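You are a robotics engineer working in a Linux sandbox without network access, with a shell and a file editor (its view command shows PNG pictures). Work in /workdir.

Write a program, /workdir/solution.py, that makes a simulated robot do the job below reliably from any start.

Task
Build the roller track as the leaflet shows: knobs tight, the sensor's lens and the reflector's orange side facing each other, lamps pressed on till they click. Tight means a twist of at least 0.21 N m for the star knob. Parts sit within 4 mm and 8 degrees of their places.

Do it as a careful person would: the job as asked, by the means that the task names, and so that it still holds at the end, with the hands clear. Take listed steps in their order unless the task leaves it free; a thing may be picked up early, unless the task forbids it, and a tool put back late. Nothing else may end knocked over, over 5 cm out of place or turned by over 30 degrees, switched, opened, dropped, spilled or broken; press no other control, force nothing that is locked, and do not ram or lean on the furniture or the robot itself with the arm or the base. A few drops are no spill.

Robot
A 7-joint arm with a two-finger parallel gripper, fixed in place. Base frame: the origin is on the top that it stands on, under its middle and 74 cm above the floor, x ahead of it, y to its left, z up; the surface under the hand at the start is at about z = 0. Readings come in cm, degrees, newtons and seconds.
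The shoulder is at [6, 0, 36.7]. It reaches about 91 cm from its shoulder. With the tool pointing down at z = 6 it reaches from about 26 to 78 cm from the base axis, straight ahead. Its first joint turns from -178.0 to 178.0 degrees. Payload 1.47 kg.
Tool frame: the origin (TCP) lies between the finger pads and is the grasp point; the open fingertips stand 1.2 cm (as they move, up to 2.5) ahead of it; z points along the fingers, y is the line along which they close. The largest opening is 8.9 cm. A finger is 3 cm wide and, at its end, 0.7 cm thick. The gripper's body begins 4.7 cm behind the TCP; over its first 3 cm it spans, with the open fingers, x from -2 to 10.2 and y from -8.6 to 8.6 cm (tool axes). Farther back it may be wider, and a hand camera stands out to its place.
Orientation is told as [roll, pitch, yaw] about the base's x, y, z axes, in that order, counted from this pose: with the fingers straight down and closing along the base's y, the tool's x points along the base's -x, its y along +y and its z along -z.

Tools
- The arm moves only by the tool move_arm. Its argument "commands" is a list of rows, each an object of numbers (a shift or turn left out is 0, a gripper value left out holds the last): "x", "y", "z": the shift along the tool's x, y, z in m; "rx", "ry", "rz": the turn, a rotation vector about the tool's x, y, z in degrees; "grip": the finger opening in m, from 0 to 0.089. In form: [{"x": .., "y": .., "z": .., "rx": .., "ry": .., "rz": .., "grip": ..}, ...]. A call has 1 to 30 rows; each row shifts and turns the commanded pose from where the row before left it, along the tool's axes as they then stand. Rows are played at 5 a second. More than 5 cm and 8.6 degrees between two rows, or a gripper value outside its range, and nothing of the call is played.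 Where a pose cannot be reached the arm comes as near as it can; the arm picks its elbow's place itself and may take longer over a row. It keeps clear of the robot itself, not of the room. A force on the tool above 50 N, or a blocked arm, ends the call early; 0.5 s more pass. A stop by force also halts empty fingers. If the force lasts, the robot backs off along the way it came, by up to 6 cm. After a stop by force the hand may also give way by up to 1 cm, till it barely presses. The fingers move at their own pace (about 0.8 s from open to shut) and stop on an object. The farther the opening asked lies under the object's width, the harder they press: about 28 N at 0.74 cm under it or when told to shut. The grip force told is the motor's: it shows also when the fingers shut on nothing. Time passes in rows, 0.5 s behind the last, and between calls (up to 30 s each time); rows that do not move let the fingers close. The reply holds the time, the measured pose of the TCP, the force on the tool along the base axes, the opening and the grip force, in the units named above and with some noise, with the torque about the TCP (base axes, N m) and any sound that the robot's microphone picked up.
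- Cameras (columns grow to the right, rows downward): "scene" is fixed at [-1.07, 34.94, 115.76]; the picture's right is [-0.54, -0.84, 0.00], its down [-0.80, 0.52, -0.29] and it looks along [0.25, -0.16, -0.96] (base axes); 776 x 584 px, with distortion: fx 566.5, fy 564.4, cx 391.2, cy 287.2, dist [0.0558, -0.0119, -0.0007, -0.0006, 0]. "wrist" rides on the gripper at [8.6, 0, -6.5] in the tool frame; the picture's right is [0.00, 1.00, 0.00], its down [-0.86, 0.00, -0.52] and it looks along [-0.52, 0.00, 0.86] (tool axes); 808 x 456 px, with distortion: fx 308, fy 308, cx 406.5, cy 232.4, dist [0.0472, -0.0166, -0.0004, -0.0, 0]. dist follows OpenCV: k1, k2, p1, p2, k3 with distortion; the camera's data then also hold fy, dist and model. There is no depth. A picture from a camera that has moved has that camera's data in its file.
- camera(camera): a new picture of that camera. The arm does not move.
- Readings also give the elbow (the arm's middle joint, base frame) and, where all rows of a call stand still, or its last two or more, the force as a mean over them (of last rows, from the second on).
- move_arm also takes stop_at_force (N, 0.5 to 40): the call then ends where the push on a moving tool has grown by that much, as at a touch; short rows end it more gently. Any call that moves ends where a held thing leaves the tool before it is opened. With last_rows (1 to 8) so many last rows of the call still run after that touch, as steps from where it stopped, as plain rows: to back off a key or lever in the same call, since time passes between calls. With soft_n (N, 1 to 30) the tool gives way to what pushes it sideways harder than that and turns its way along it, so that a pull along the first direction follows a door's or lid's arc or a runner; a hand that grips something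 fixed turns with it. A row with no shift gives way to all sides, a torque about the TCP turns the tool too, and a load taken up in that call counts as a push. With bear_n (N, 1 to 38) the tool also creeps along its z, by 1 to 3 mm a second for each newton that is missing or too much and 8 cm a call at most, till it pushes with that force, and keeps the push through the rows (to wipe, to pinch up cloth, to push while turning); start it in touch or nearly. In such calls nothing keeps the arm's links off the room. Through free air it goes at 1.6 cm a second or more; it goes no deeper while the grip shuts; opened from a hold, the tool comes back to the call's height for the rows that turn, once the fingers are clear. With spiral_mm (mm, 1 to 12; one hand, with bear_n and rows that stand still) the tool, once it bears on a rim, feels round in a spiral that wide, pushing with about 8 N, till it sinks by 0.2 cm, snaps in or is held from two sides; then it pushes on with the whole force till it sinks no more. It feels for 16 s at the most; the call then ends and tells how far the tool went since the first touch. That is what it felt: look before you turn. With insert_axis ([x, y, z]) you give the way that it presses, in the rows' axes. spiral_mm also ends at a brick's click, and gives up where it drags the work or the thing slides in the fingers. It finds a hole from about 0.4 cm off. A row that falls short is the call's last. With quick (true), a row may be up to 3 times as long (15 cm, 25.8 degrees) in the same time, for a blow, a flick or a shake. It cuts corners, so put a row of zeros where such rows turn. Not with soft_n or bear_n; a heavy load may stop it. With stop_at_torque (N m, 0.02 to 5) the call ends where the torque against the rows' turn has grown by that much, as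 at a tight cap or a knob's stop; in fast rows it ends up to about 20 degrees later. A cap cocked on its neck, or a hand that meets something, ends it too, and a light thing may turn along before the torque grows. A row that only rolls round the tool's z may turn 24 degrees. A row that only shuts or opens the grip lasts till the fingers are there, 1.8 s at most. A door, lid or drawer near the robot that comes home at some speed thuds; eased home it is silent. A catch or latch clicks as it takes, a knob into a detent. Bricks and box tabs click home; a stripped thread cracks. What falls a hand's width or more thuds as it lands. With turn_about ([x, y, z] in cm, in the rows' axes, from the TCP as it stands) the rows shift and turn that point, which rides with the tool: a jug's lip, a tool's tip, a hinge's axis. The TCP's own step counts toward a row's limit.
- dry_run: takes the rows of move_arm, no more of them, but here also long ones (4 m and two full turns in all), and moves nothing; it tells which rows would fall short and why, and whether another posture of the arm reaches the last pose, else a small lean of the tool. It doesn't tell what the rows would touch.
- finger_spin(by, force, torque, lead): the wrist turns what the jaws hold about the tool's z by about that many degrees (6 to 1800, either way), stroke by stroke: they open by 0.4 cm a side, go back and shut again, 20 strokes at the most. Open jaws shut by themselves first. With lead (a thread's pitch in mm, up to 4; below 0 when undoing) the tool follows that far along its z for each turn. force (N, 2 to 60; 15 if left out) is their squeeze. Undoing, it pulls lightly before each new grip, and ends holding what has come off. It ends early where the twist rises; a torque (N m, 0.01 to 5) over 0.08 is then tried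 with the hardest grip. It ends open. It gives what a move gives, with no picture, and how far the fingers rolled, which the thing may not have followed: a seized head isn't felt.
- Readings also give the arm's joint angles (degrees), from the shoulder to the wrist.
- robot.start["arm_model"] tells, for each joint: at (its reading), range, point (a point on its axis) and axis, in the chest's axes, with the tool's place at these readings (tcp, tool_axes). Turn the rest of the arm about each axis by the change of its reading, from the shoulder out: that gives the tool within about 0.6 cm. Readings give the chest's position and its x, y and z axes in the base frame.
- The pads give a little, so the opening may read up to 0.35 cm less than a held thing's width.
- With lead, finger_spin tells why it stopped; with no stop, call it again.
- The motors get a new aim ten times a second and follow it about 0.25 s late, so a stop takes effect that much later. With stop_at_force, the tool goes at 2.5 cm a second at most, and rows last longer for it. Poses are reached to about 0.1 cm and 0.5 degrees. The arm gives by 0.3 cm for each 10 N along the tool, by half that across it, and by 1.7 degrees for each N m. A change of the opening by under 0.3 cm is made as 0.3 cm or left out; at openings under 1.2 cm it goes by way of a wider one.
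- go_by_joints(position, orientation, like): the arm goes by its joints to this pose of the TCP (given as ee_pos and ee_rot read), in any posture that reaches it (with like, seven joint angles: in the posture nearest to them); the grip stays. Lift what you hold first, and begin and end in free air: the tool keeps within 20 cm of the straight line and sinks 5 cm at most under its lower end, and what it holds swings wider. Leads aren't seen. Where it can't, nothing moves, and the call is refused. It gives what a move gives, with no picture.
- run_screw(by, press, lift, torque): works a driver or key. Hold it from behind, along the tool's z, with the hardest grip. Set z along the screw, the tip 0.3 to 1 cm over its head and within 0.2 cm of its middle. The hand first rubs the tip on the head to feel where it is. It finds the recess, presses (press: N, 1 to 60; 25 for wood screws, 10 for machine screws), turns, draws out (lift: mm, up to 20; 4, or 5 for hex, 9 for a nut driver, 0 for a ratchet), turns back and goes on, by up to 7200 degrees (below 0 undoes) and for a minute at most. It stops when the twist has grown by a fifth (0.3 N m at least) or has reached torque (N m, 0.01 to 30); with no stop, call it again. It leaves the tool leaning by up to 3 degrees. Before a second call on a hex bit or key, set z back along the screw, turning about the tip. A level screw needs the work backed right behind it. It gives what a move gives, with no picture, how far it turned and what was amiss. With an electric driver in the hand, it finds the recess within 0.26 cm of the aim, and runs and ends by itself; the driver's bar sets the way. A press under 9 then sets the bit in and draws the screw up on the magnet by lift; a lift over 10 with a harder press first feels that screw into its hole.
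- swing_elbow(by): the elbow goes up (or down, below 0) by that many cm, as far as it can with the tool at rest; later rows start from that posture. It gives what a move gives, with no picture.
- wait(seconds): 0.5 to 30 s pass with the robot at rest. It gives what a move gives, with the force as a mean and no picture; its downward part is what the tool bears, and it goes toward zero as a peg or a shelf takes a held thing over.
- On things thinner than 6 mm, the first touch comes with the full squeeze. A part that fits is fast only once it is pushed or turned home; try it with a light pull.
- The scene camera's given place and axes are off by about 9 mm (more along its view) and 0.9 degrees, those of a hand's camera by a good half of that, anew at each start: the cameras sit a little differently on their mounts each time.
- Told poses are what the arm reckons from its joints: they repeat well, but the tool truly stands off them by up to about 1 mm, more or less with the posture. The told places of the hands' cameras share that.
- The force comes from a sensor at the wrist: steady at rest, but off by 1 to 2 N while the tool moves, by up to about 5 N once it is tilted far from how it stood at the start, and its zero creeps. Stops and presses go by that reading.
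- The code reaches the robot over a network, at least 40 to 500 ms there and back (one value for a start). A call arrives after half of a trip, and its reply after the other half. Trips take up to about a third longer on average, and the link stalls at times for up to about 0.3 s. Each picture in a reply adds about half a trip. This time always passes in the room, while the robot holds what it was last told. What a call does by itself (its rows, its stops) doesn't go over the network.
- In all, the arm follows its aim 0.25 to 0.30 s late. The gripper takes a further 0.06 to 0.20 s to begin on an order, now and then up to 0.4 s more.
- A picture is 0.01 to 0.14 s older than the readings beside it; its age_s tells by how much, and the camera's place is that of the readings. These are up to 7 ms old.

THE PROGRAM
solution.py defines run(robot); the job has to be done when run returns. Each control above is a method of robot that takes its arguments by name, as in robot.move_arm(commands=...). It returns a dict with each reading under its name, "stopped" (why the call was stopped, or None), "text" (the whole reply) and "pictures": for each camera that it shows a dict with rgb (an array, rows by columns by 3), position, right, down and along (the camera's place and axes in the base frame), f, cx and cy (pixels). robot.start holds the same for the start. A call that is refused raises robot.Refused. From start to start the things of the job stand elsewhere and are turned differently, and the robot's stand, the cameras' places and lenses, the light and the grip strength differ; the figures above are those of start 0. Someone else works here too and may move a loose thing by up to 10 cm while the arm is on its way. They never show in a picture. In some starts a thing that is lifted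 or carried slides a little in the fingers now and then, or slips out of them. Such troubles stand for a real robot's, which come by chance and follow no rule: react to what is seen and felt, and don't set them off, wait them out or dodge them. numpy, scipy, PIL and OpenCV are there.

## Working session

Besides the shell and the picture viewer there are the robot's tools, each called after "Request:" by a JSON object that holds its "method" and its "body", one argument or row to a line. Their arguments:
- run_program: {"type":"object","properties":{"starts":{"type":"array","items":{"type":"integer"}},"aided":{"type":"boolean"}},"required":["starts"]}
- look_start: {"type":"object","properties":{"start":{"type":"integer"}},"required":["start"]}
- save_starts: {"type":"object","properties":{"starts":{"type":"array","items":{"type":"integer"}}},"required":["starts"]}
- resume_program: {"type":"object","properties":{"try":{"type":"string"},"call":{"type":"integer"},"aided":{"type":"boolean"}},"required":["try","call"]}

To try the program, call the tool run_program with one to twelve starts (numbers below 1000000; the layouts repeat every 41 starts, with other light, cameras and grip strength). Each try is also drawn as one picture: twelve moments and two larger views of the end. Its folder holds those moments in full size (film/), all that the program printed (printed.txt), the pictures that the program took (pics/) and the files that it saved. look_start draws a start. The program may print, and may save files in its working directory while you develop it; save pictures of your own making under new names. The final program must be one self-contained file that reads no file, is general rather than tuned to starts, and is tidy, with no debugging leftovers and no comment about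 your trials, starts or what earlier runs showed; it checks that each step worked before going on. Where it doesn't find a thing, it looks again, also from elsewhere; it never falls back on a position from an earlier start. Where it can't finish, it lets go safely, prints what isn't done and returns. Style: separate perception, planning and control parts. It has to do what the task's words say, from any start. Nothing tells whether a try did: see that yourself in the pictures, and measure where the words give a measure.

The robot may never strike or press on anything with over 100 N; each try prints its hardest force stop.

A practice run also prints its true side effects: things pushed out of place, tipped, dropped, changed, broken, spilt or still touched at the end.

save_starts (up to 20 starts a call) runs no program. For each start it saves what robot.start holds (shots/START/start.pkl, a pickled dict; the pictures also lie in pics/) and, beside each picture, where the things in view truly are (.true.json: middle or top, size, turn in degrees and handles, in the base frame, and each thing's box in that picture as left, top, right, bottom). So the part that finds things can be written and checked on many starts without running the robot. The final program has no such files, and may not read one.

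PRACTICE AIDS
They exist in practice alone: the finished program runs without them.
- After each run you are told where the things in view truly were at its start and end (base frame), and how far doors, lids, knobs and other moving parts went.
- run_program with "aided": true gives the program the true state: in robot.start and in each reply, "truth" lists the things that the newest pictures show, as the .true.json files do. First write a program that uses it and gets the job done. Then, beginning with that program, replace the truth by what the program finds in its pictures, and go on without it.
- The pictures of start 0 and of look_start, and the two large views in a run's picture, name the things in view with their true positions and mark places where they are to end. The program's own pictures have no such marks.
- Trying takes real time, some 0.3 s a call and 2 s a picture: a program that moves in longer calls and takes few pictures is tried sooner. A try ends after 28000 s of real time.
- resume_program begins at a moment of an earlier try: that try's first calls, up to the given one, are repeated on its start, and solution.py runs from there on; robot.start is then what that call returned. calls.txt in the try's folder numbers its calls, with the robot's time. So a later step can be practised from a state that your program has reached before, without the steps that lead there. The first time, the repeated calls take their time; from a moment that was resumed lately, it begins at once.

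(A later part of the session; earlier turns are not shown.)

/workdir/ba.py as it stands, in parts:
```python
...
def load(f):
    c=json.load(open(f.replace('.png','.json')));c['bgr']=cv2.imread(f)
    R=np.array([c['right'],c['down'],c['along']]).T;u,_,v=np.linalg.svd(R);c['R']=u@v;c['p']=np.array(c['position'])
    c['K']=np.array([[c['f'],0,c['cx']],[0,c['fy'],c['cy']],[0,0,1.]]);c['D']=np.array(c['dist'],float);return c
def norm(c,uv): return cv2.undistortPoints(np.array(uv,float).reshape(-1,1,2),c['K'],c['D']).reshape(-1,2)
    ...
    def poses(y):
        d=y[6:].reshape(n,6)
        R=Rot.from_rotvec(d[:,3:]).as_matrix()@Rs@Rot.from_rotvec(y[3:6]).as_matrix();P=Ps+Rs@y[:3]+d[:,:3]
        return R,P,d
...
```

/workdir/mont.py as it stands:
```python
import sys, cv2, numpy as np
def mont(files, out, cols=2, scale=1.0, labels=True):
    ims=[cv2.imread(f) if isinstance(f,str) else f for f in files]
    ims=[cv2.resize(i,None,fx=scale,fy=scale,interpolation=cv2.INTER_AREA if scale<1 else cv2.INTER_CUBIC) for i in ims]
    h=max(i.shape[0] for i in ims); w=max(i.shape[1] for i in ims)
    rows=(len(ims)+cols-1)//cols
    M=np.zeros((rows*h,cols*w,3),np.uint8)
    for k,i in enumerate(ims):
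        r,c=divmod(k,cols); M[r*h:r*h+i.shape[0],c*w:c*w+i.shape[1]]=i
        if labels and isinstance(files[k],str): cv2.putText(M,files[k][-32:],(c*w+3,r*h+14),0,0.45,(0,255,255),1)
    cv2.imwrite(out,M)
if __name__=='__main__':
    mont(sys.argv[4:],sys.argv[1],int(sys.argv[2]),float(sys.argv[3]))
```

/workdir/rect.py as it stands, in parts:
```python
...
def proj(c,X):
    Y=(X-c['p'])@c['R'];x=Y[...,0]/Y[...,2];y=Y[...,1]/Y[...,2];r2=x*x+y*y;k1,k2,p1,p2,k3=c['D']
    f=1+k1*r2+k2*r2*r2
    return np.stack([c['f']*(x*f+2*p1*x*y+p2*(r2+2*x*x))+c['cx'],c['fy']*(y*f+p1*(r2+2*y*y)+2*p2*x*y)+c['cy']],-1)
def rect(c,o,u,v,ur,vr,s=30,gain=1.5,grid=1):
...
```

View /workdir/v/c.png

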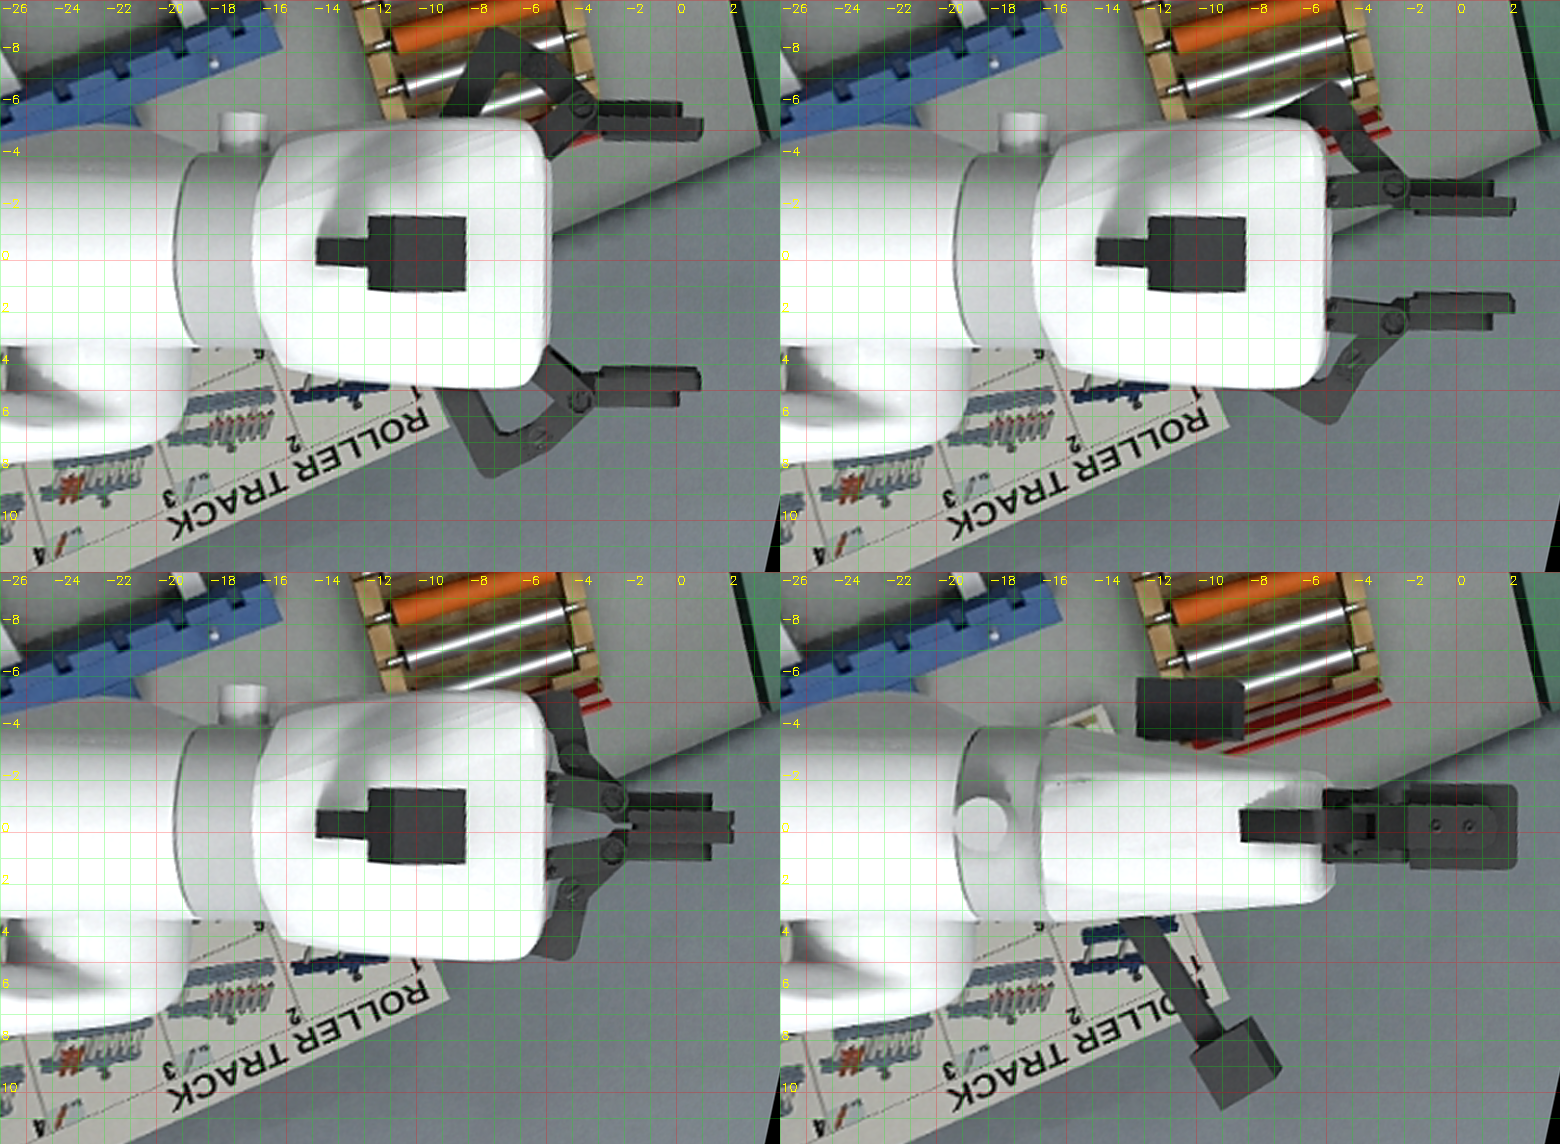

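```bash
cd /workdir
cat > m0.py <<'E'
from ba import *; from rect import *; from mont import mont
PP=pickle.load(open('poses0.pkl','rb'))
def L(r,n):
    f=f'runs/{r:03d}_start0/pics/{n:03d}_wrist.png';c=load(f);c['R'],c['p']=PP[f];return c
def tri(*obs):
    A=np.zeros((3,3));b=np.zeros(3)
    for c,uv in obs:
        d=c['R']@np.r_[norm(c,uv)[0],1];d/=np.linalg.norm(d);P=np.eye(3)-np.outer(d,d);A+=P;b+=P@c['p']
    X=np.linalg.solve(A,b);return X.round(2),[round(float(np.linalg.norm(proj(c,X)-uv)),1) for c,uv in obs]
E
python3 - <<'E'
from m0 import *
a,b,c,d,e,f=L(5,6),L(5,9),L(5,11),L(5,13),L(5,15),L(5,18)
print('stud far hi',tri((b,(420,206)),(c,(720,203)),(a,(556,298))))
print('stud far lo',tri((c,(185,211)),(d,(479,205)),(a,(304,301))))
print('stud near lo',tri((e,(475,151)),(f,(191,156)),(a,(293,106))))
print('stud near hi',tri((f,(710,146)),(a,(564,102)),(L(5,22),(614,246))))
print('far outer hi corner',tri((b,(514,224)),(a,(599,305)),(c,(794,219))))
print('far outer lo corner',tri((d,(318,225)),(c,(42,230)),(a,(228,307))))
print('far inner lo corner',tri((d,(311,162)),(c,(17,166))))
print('near outer lo corner',tri((e,(318,137)),(f,(47,140)),(a,(213,98))))
print('near outer hi corner',tri((f,(789,126)),(a,(611,92))))
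print('far socket',tri((b,(79,249)),(c,(349,246)),(d,(615,239))))
print('near socket',tri((e,(613,106)),(f,(343,113)),(a,(372,83))))
print('post top',tri((b,(209,324)),(a,(479,354)),(L(5,22),(183,290)),(L(5,25),(374,279))))
E
```

```text
stud far hi (array([42.5 , 29.06,  7.1 ]), [2.0, 1.2, 1.0])
stud far lo (array([42.5 ,  2.11,  7.12]), [1.2, 0.9, 0.9])
stud near lo (array([22.43,  2.1 ,  7.05]), [0.1, 0.4, 0.2])
stud near hi (array([22.53, 29.1 ,  7.07]), [0.2, 0.1, 0.2])
far outer hi corner (array([43.79, 34.28,  6.09]), [0.6, 0.6, 0.5])
far outer lo corner (array([43.64, -6.61,  6.1 ]), [1.8, 1.4, 1.7])
far inner lo corner (array([40.29, -6.59,  5.96]), [0.3, 0.3])
near outer lo corner (array([21.23, -6.53,  5.94]), [1.2, 1.5, 1.4])
near outer hi corner (array([21.37, 34.26,  6.01]), [0.8, 0.4])
far socket (array([44.91,  9.99,  6.21]), [0.6, 0.8, 0.7])
near socket (array([19.91,  9.96,  5.91]), [0.4, 0.3, 0.1])
post top (array([46.41, 19.88, 11.35]), [3.0, 2.4, 2.1, 0.7])
```

```bash
cd /workdir; python3 - <<'E'
from m0 import *
o=[rect(L(5,11),(32.5,13.85,6),(0,1,0),(1,0,0),(-22,22),(6,17),36,1.8),
   rect(L(5,18),(32.5,13.85,6),(0,1,0),(1,0,0),(-22,22),(-15,-6),36,1.8),
   rect(L(6,16),(32.5,13.85,6),(0,1,0),(1,0,0),(-22,22),(6,17),36,1.8),
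   rect(L(6,13),(32.5-7.8,13.85,0),(0,1,0),(0,0,-1),(-22,22),(-8,1),36,1.8)]
cv2.imwrite('v/a.png',np.vstack(o))
E
```

```text
(no output)
```

View /workdir/v/a.png

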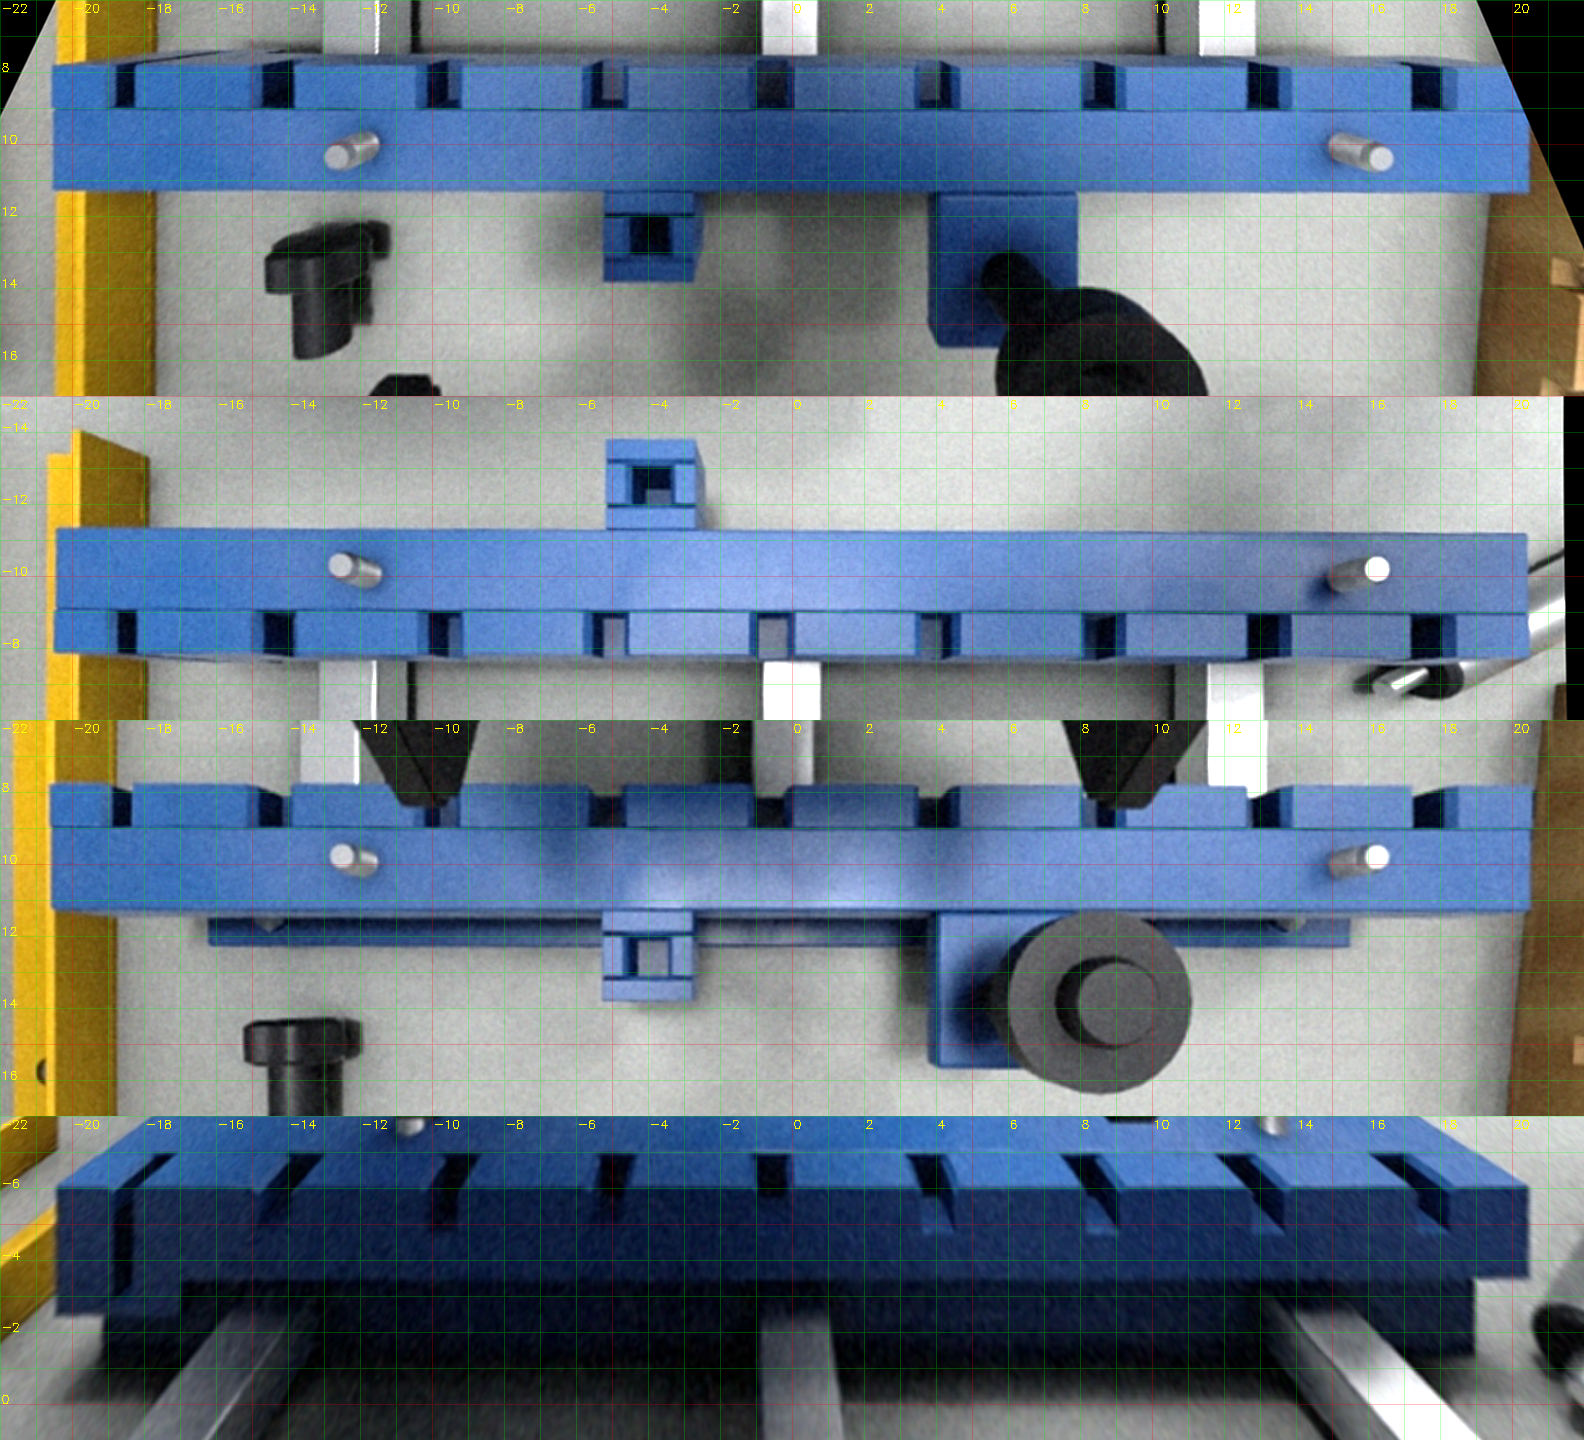

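```bash
cd /workdir
python3 - <<'E'
from m0 import *
import numpy as np
def crop(c,X,r=70,s=3,g=1.8):
    u=proj(c,np.array(X,float));M=np.array([[s,0,s*(r-u[0])],[0,s,s*(r-u[1])]])
    return cv2.convertScaleAbs(cv2.warpAffine(c['bgr'],M,(2*r*s,2*r*s),flags=cv2.INTER_CUBIC),alpha=g)
o=[crop(L(6,30),(57.5,-13.9,1.5),g=2.5),crop(L(6,35),(38.9,-31,2.7),g=2.5),crop(L(6,39),(38.9,-31,2.7),g=2.5),crop(L(6,42),(38.9,-31,2.7),g=2.5),
 crop(L(6,48),(20.2,-33.4,6)),crop(L(6,42),(20.2,-33.4,6)),crop(L(6,42),(28.4,-28.3,6)),crop(L(6,39),(28.4,-28.3,6)),
 crop(L(6,42),(25.8,-41.2,2.1)),crop(L(6,42),(31,-37,2.1)),crop(L(5,25),(46.3,19.8,9.5),g=2.5),crop(L(6,61),(18,50,1.2))]
mont(o,'v/a.png',4)
E
```

```text
(no output)
```

View /workdir/v/a.png

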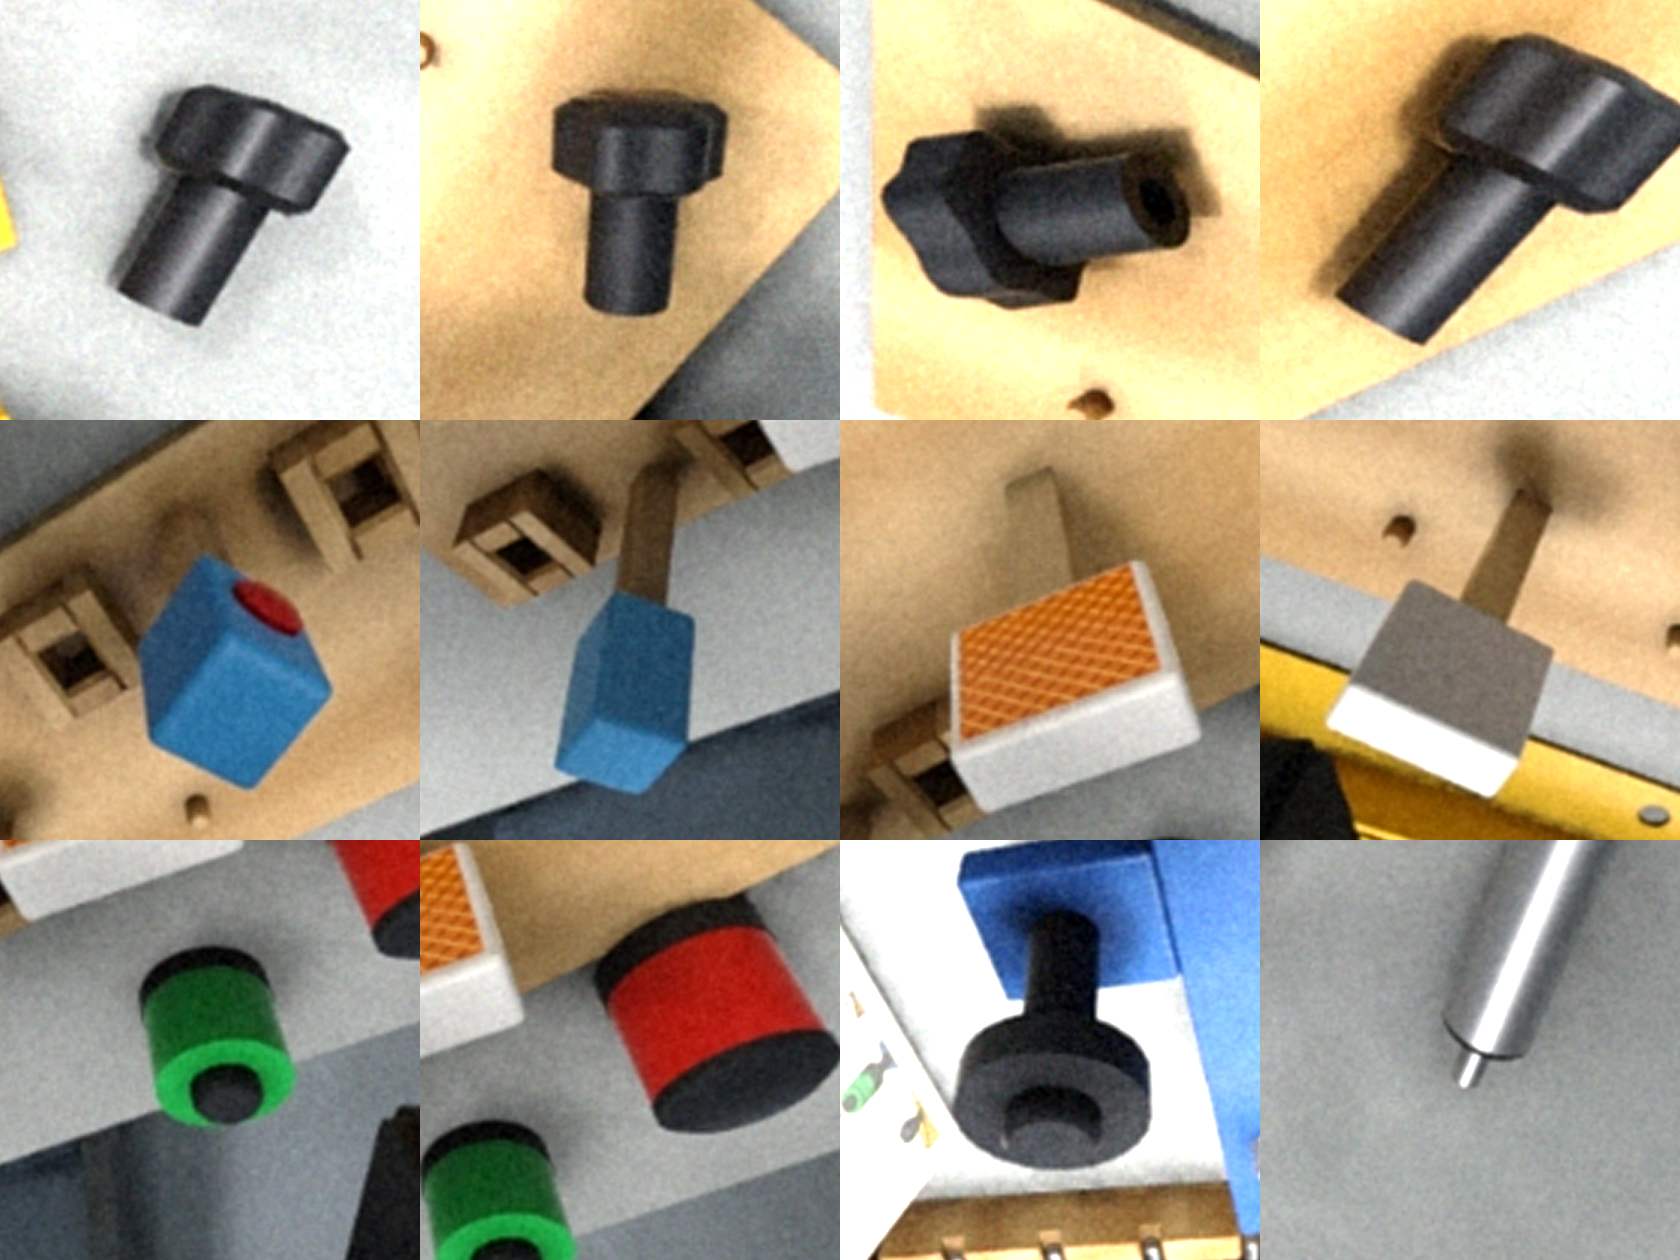

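```bash
cd /workdir; python3 mont.py v/a.png 4 0.5 shots/{2,3,4,5,6,8,9,10,11,12,13,14,16,19,20,21,22,23,24,25,26,27,28,29}/pics/000_wrist.png;  python3 mont.py v/b.png 3 0.66 shots/{19,20,21,22,23,24,25,26,27,28,29}/pics/000_scene.png
```

```text
(no output)
```

View /workdir/v/a.png

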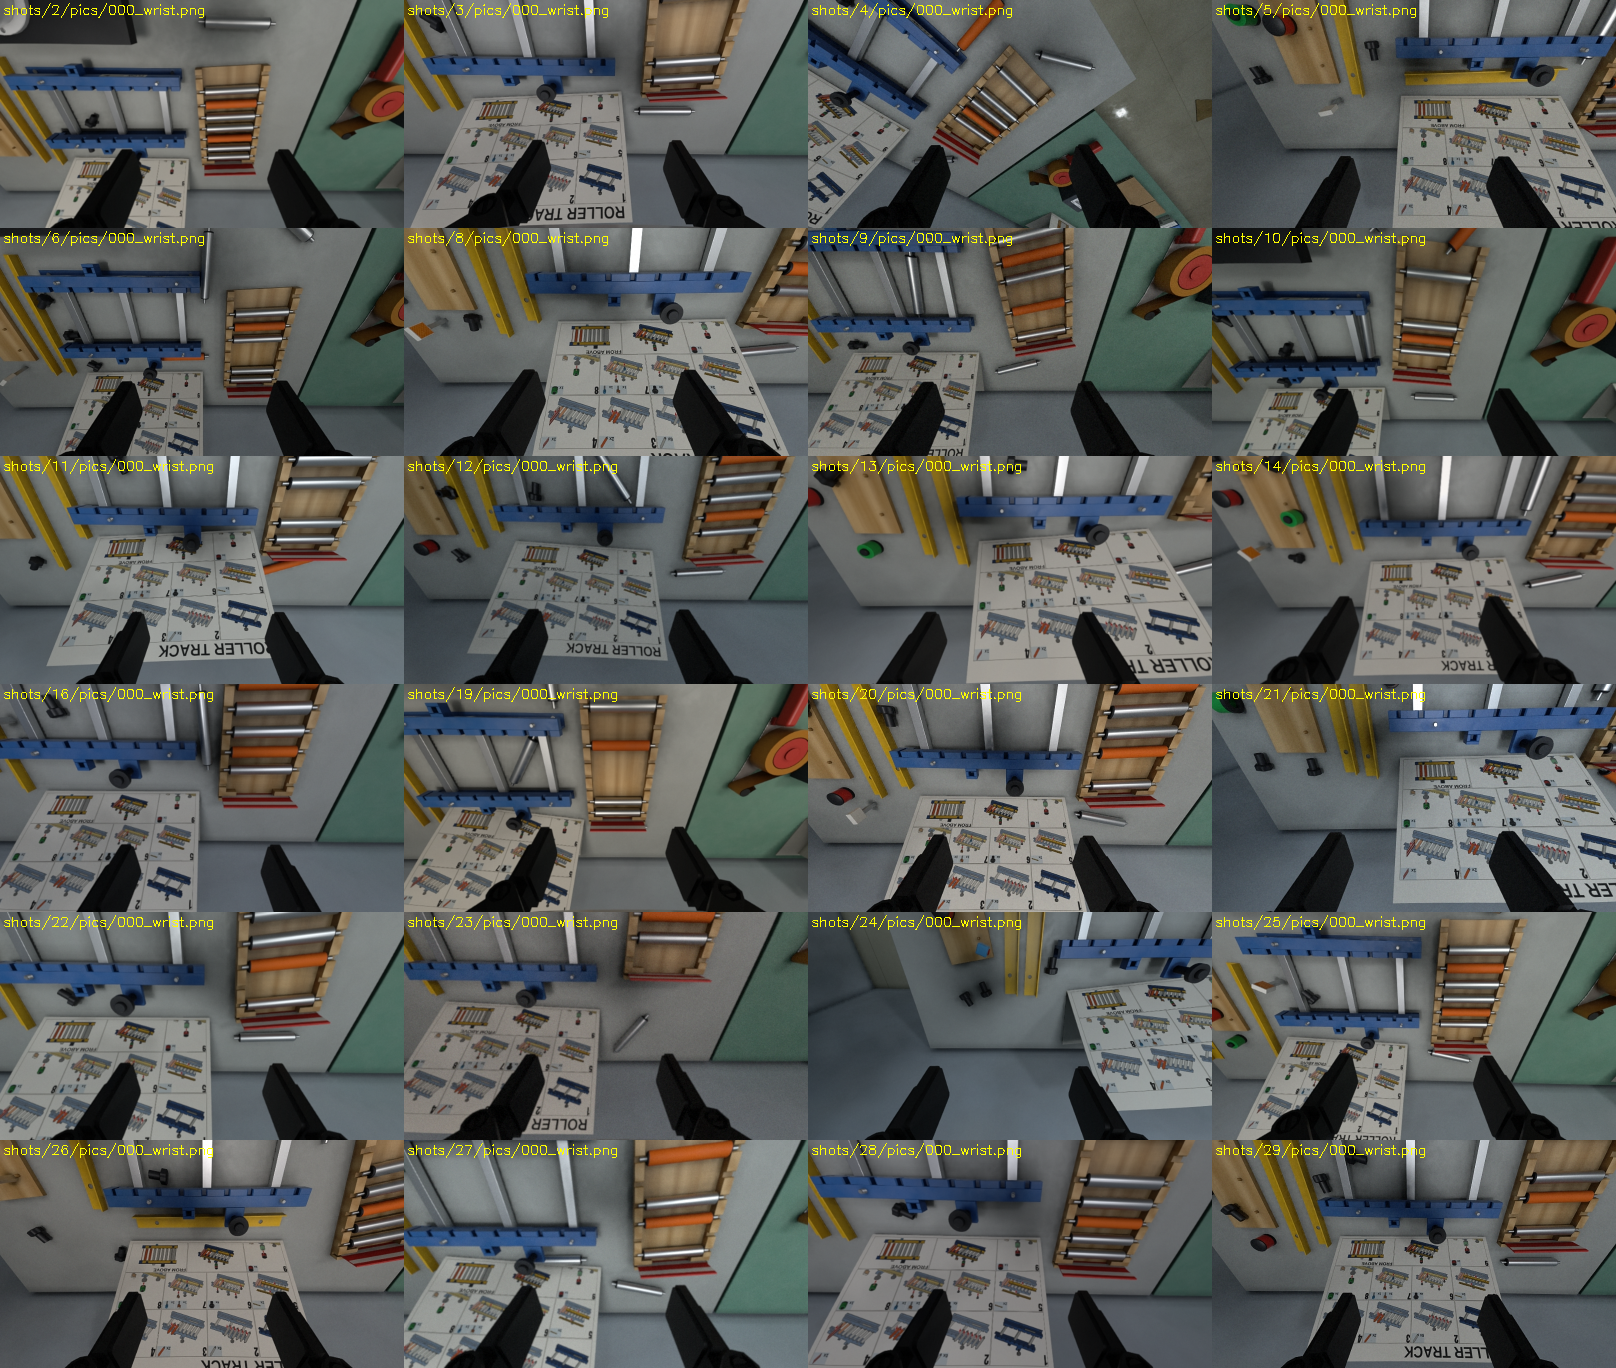

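View /workdir/v/b.png

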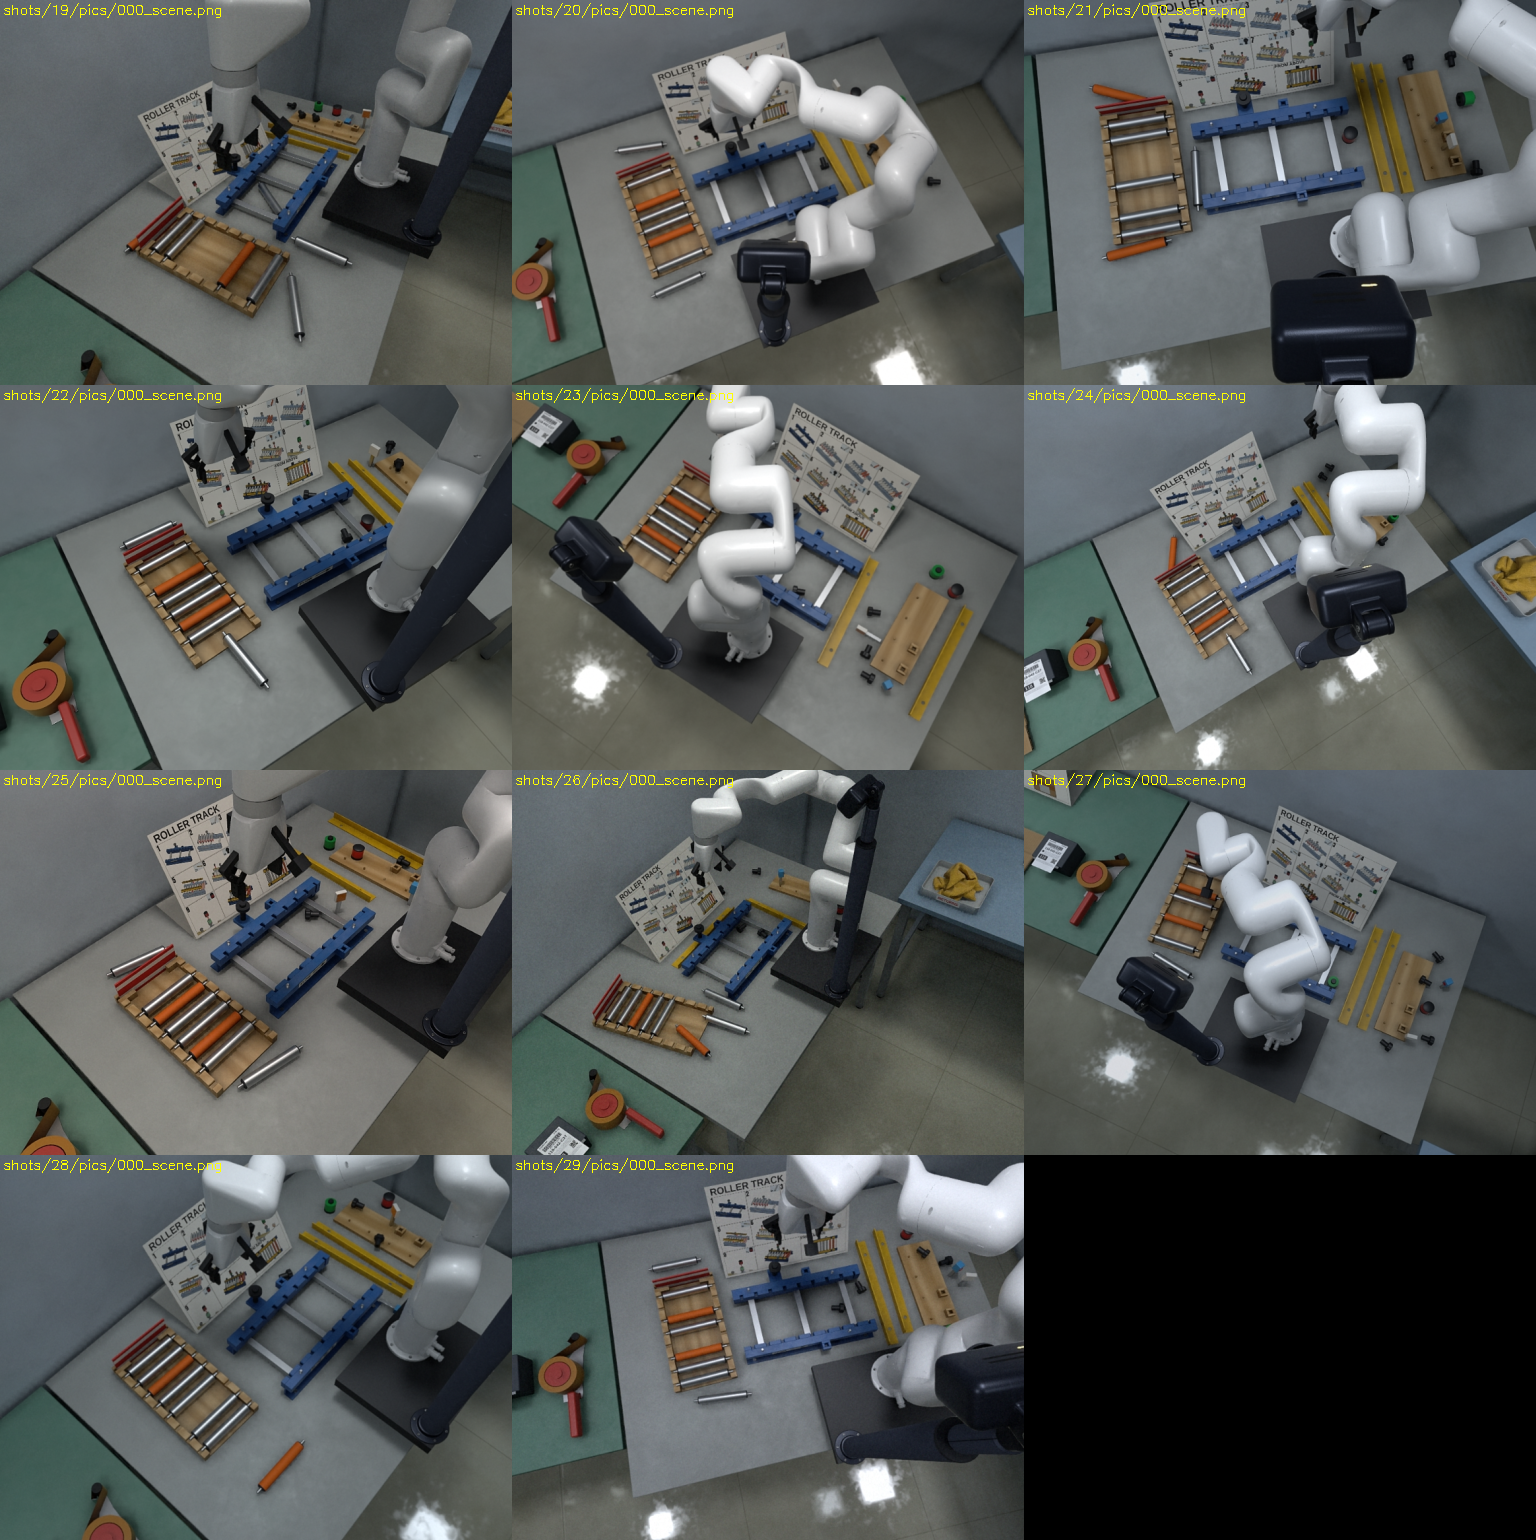

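```bash
mkdir -p /workdir/src; cd /workdir
cat > src/a_head.py <<'E'
"""Builds the roller track that the leaflet shows.

Parts of this file: geometry and the shapes of the kit; perception (pictures to poses);
planning (grips, views and free paths); control (the arm); the job itself.
Lengths are in cm. A pose is a 4 x 4 matrix in the robot's base frame.
"""
import itertools
import re

import cv2
import numpy as np
from scipy import ndimage
from scipy.spatial.transform import Rotation
E
cat > src/b_geometry.py <<'E'


# ======================================================================================
# Geometry
# ======================================================================================

X, Y, Z = np.eye(3)


def unit(v):
    return v / (np.linalg.norm(v, axis=-1, keepdims=True) + 1e-12)


def spin(axis, degrees):
    """Rotation matrices about coordinate axis 0, 1 or 2."""
    angle = np.radians(degrees)
    i, j = (axis + 1) % 3, (axis + 2) % 3
    matrix = np.zeros(np.shape(angle) + (3, 3))
    matrix[..., axis, axis] = 1
    matrix[..., i, i] = matrix[..., j, j] = np.cos(angle)
    matrix[..., j, i] = np.sin(angle)
    matrix[..., i, j] = -np.sin(angle)
    return matrix


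def pose(position=(0, 0, 0), rotation=np.eye(3)):
    matrix = np.eye(4)
    matrix[:3, :3], matrix[:3, 3] = rotation, position
    return matrix


def turned(axis, degrees):
    return pose(rotation=spin(axis, degrees))


def flat_pose(x, y, yaw, z=0.0):
    return pose((x, y, z), spin(2, yaw))


def inverse(matrix):
    return pose(-matrix[:3, :3].T @ matrix[:3, 3], matrix[:3, :3].T)


def apply(matrix, points):
    return np.asarray(points, float) @ matrix[:3, :3].T + matrix[:3, 3]


def shifted(matrix, by):
    return pose(matrix[:3, 3] + by, matrix[:3, :3])


def nudged(matrix, step):
    """The pose shifted by step[:3] and turned about its origin by the vector step[3:] (rad)."""
    return pose(matrix[:3, 3] + step[:3], Rotation.from_rotvec(step[3:]).as_matrix() @ matrix[:3, :3])


def difference(a, b):
    """The step that nudges pose a into pose b."""
    return np.r_[b[:3, 3] - a[:3, 3], Rotation.from_matrix(b[:3, :3] @ a[:3, :3].T).as_rotvec()]


def apart(a, b):
    """Distance (cm) and angle (degrees) between two poses."""
    step = difference(a, b)
    return np.linalg.norm(step[:3]), np.degrees(np.linalg.norm(step[3:]))


def between(a, b, shift=1.0, angle=5.0):
    """Poses on the straight way from a (left out) to b, at most shift and angle apart."""
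    step = difference(a, b)
    far, turn = apart(a, b)
    count = int(max(1, np.ceil(far / shift), np.ceil(turn / angle)))
    return [nudged(a, step * (i + 1) / count) for i in range(count)]


def angle_between(a, b):
    return np.degrees(np.arccos(np.clip(unit(a) @ unit(b), -1, 1)))


def heading(v):
    return np.degrees(np.arctan2(v[1], v[0]))


def wrapped(degrees):
    return (degrees + 180) % 360 - 180


def aligning(a, b):
    """The smallest rotation that takes direction a to direction b."""
    axis = np.cross(a, b)
    return Rotation.from_rotvec(unit(axis) * np.arctan2(np.linalg.norm(axis), a @ b)).as_matrix()


class Solid:
    """A union of painted boxes and cylinders; a cylinder's axis is its own z."""

    def __init__(self, round_, centre, axes, half, paint):
        self.round, self.centre, self.axes, self.half, self.paint = round_, centre, axes, half, paint

    def fields(self):
        return self.round, self.centre, self.axes, self.half, self.paint

    def __len__(self):
        return len(self.round)

    def __add__(self, other):
        return union([self, other])

    def __getitem__(self, which):
        return Solid(*(field[which] for field in self.fields()))

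    def at(self, matrix):
        return Solid(self.round, apply(matrix, self.centre), matrix[:3, :3] @ self.axes, self.half, self.paint)

    def bounds(self):
        """Lower and upper corners of a box along the axes around each piece."""
        boxy = np.einsum('nij,nj->ni', np.abs(self.axes), self.half)
        along = np.abs(self.axes[:, :, 2])
        rounded = along * self.half[:, 2:] + np.sqrt(np.clip(1 - along ** 2, 0, 1)) * self.half[:, :1]
        reach = np.where(self.round[:, None], rounded, boxy)
        return self.centre - reach, self.centre + reach

    def distance(self, points, limit=3.0):
        """Signed distance of each point from the surface, capped at limit (one or one a point)."""
        flat = points.reshape(-1, 3)
        result = np.broadcast_to(limit, points.shape[:-1]).astype(float).ravel()
        low, high = self.bounds()
        margin = result.max()
        close = ((low - margin < flat.max(0)) & (high + margin > flat.min(0))).all(1)
        for i in np.nonzero(close)[0]:
            near = np.nonzero(((flat > low[i] - margin) & (flat < high[i] + margin)).all(1))[0]
            local = np.abs((flat[near] - self.centre[i]) @ self.axes[i])
            if self.round[i]:
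                out = np.c_[np.hypot(local[:, 0], local[:, 1]), local[:, 2]] - self.half[i, 1:]
            else:
                out = local - self.half[i]
            gap = np.sqrt((np.maximum(out, 0) ** 2).sum(1)) + np.minimum(out.max(1), 0)
            result[near] = np.minimum(result[near], gap)
        return result.reshape(points.shape[:-1])

    def cast(self, eye, rays):
        """Where unit rays from eye first hit: depth (inf if not), piece (-1 if not), normal."""
        depth, piece, normal = np.full(len(rays), np.inf), np.full(len(rays), -1), np.zeros_like(rays)
        offset = self.centre - eye
        reach = (self.half ** 2).sum(1)
        span = (offset ** 2).sum(1)
        along = offset @ rays.T
        i, k = np.nonzero((span < reach)[:, None] | ((along > 0) & ((span - reach)[:, None] < along ** 2)))
        if not len(i):
            return depth, piece, normal
        start = -np.einsum('ni,nij->nj', offset, self.axes)[i]
        way = np.einsum('ni,nij->nj', rays[k], self.axes[i])
        way[np.abs(way) < 1e-9] = 1e-9
        middle, spread = -start / way, self.half[i] / np.abs(way)
        enter, leave = middle - spread, middle + spread
        tube = self.round[i]
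        a = (way[tube, :2] ** 2).sum(1)
        b = (start[tube, :2] * way[tube, :2]).sum(1) / a
        root = b * b - ((start[tube, :2] ** 2).sum(1) - self.half[i[tube], 0] ** 2) / a
        root = np.sign(root) * np.sqrt(np.abs(root))
        enter[tube, :2], leave[tube, :2] = (-b - root)[:, None], (-b + root)[:, None]
        first = enter.max(1)
        hits = np.nonzero((first < leave.min(1)) & (first > 0))[0]
        hits = hits[np.argsort(first[hits], kind='stable')]
        hits = hits[np.unique(k[hits], return_index=True)[1]]
        face = enter[hits].argmax(1)
        local = -np.eye(3)[face] * np.sign(way[hits])
        side = tube[hits] & (face < 2)
        local[side] = unit((start[hits] + first[hits, None] * way[hits])[side] * (1, 1, 0))
        depth[k[hits]], piece[k[hits]] = first[hits], i[hits]
        normal[k[hits]] = np.einsum('nij,nj->ni', self.axes[i[hits]], local)
        return depth, piece, normal

    def outline(self, eye, spacing):
        """Points and tangents on all edges, and on the cylinders' flanks as seen from eye."""
        points, tangents = [], []
        for tube, centre, axes, half in zip(self.round, self.centre, self.axes, self.half):
            if tube:
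                count = int(max(8, 2 * np.pi * half[0] / spacing))
                ring = spin(2, np.arange(count) * 360 / count)
                local = [ring[:, :, 0] * half[0] + end * half[2] * Z for end in (-1, 1)]
                way = [ring[:, :, 1]] * 2
                seen_from = (eye - centre) @ axes
                spread = np.degrees(np.arccos(min(1, half[0] / (np.hypot(*seen_from[:2]) + 1e-9))))
                steps = spaced(half[2], spacing)[:, None] * Z
                for side in (-1, 1):
                    local.append(spin(2, heading(seen_from) + side * spread)[:, 0] * half[0] + steps)
                    way.append(np.broadcast_to(Z, steps.shape))
            else:
                local, way = [], []
                for axis in range(3):
                    steps = spaced(half[axis], spacing)[:, None] * np.eye(3)[axis]
                    corners = np.roll([(0, 1, 1), (0, 1, -1), (0, -1, 1), (0, -1, -1)], axis, 1) * half
                    local.append((corners[:, None] + steps).reshape(-1, 3))
                    way.append(np.broadcast_to(np.eye(3)[axis], local[-1].shape))
            points.append(np.concatenate(local) @ axes.T + centre)
            tangents.append(np.concatenate(way) @ axes.T)
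        return np.concatenate(points), np.concatenate(tangents)

    def skin(self, spacing):
        """Points on the outer surface, with their normals and paints."""
        points, normals, paints = [], [], []
        for tube, centre, axes, half, paint in zip(*self.fields()):
            local, out = [], []
            steps = [np.linspace(-h, h, int(np.ceil(2 * h / spacing)) + 1) for h in half]
            if tube:
                count = int(max(8, 2 * np.pi * half[0] / spacing))
                ring = spin(2, np.arange(count) * 360 / count)[:, :, 0]
                local.append((ring * half[0] + steps[2][:, None, None] * Z).reshape(-1, 3))
                out.append(np.tile(ring, (len(steps[2]), 1)))
            for axis in ((2,) if tube else range(3)):
                for side in (-1, 1):
                    grid = [[side * half[i]] if i == axis else steps[i] for i in range(3)]
                    face = np.stack(np.meshgrid(*grid), -1).reshape(-1, 3)
                    local.append(face[np.hypot(face[:, 0], face[:, 1]) < half[0]] if tube else face)
                    out.append(np.broadcast_to(side * np.eye(3)[axis], local[-1].shape))
            points.append(np.concatenate(local) @ axes.T + centre)
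            normals.append(np.concatenate(out) @ axes.T)
            paints.append(np.full(len(points[-1]), paint))
        points, normals, paints = map(np.concatenate, (points, normals, paints))
        outer = self.distance(points + 0.02 * normals) > 0.01
        return points[outer], normals[outer], paints[outer]


def spaced(half, spacing):
    count = int(max(1, round(2 * half / spacing)))
    return ((np.arange(count) + 0.5) / count * 2 - 1) * half


def union(solids):
    return Solid(*(np.concatenate(field) for field in zip(*(solid.fields() for solid in solids))))


def box(xs, ys, zs, paint):
    ends = np.array([xs, ys, zs], float)
    half = np.abs(ends[:, 1] - ends[:, 0]) / 2
    return Solid(np.array([False]), ends.mean(1)[None], np.eye(3)[None], half[None], np.array([paint]))


def rod(radius, zs, paint, at=(0, 0)):
    centre = np.array([[at[0], at[1], np.mean(zs)]], float)
    half = np.array([[radius, radius, abs(zs[1] - zs[0]) / 2]])
    return Solid(np.array([True]), centre, np.eye(3)[None], half, np.array([paint]))


def around(middle, half):
    return middle - half, middle + half
E
cat > dev.py <<'E'
"""dev helpers: from dev import * gives all of src"""
import glob as _g, pickle, json, sys, os, time
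for _f in sorted(_g.glob('/workdir/src/*.py')):
    exec(compile(open(_f).read(),_f,'exec'),globals())
from mont import mont
np.set_printoptions(precision=2,suppress=True,linewidth=170)
def loadpic(f):
    c=json.load(open(f.replace('.png','.json')));c['rgb']=cv2.imread(f)[:,:,::-1];return c
def draw(view,solids,im=None,s=1,gain=1.6,blockers=None,col=(0,255,0),sp=2.0):
    if im is None:
        im=cv2.convertScaleAbs(np.ascontiguousarray(view.rgb[:,:,::-1]),alpha=gain); im=cv2.resize(im,None,fx=s,fy=s,interpolation=cv2.INTER_CUBIC)
    for so in solids:
        c=Contour(so,view,blockers,sp)
        for u in c.pixels:
            x,y=int(round((u[0]+.5)*s-.5)),int(round((u[1]+.5)*s-.5))
            im[max(y,0):y+1+(s>1),max(x,0):x+1+(s>1)]=col
    return im
def cropat(view,im,P,s,r):
    u=view.project(np.array(P,float))*s;M=np.array([[1,0,r-round(u[0])],[0,1,r-round(u[1])]],float)
    return cv2.warpAffine(im,M,(2*r,2*r))
E
python3 - <<'E'
from m0 import *
np.set_printoptions(precision=2,suppress=True)
def onz(c,uv,z):
    d=c['R']@np.r_[norm(c,uv)[0],1];return c['p']+d*(z-c['p'][2])/d[2]
o=[rect(L(6,30),(32.5,-6.6,0),(1,0,0),(0,0,-1),(5,15),(-8,2),40,2.5),
 rect(L(6,32),(32.5,-6.6,0),(1,0,0),(0,0,-1),(-15,-5),(-8,2),40,2.5),
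 rect(L(6,59),(32.5,34.3,0),(1,0,0),(0,0,-1),(5,15),(-8,2),40,2.5),
 rect(L(6,61),(32.5,34.3,0),(1,0,0),(0,0,-1),(-15,-5),(-8,2),40,2.5)]
a=np.hstack(o)
b=np.hstack([rect(L(6,44),(27,-30,1.2),(1,0,0),(0,1,0),(-16,16),(-8,8),25,1.5),rect(L(6,28),(35.5,-11.7,0.3),(1,0,0),(0,1,0),(-20,20),(-10,10),20,1.5)])
R=np.array([[np.cos(.087),-np.sin(.087),0],[np.sin(.087),np.cos(.087),0]])
c=np.hstack([rect(L(6,59),(44.7,50.6,3),R[0],R[1],(-20,12),(-12,12),25,1.5),rect(L(6,57),(44.7,50.6,3),R[0],R[1],(-10,22),(-12,12),25,1.5)])
cv2.imwrite('v/a.png',np.vstack([a,b,c]))
E
```

```text
(no output)
```

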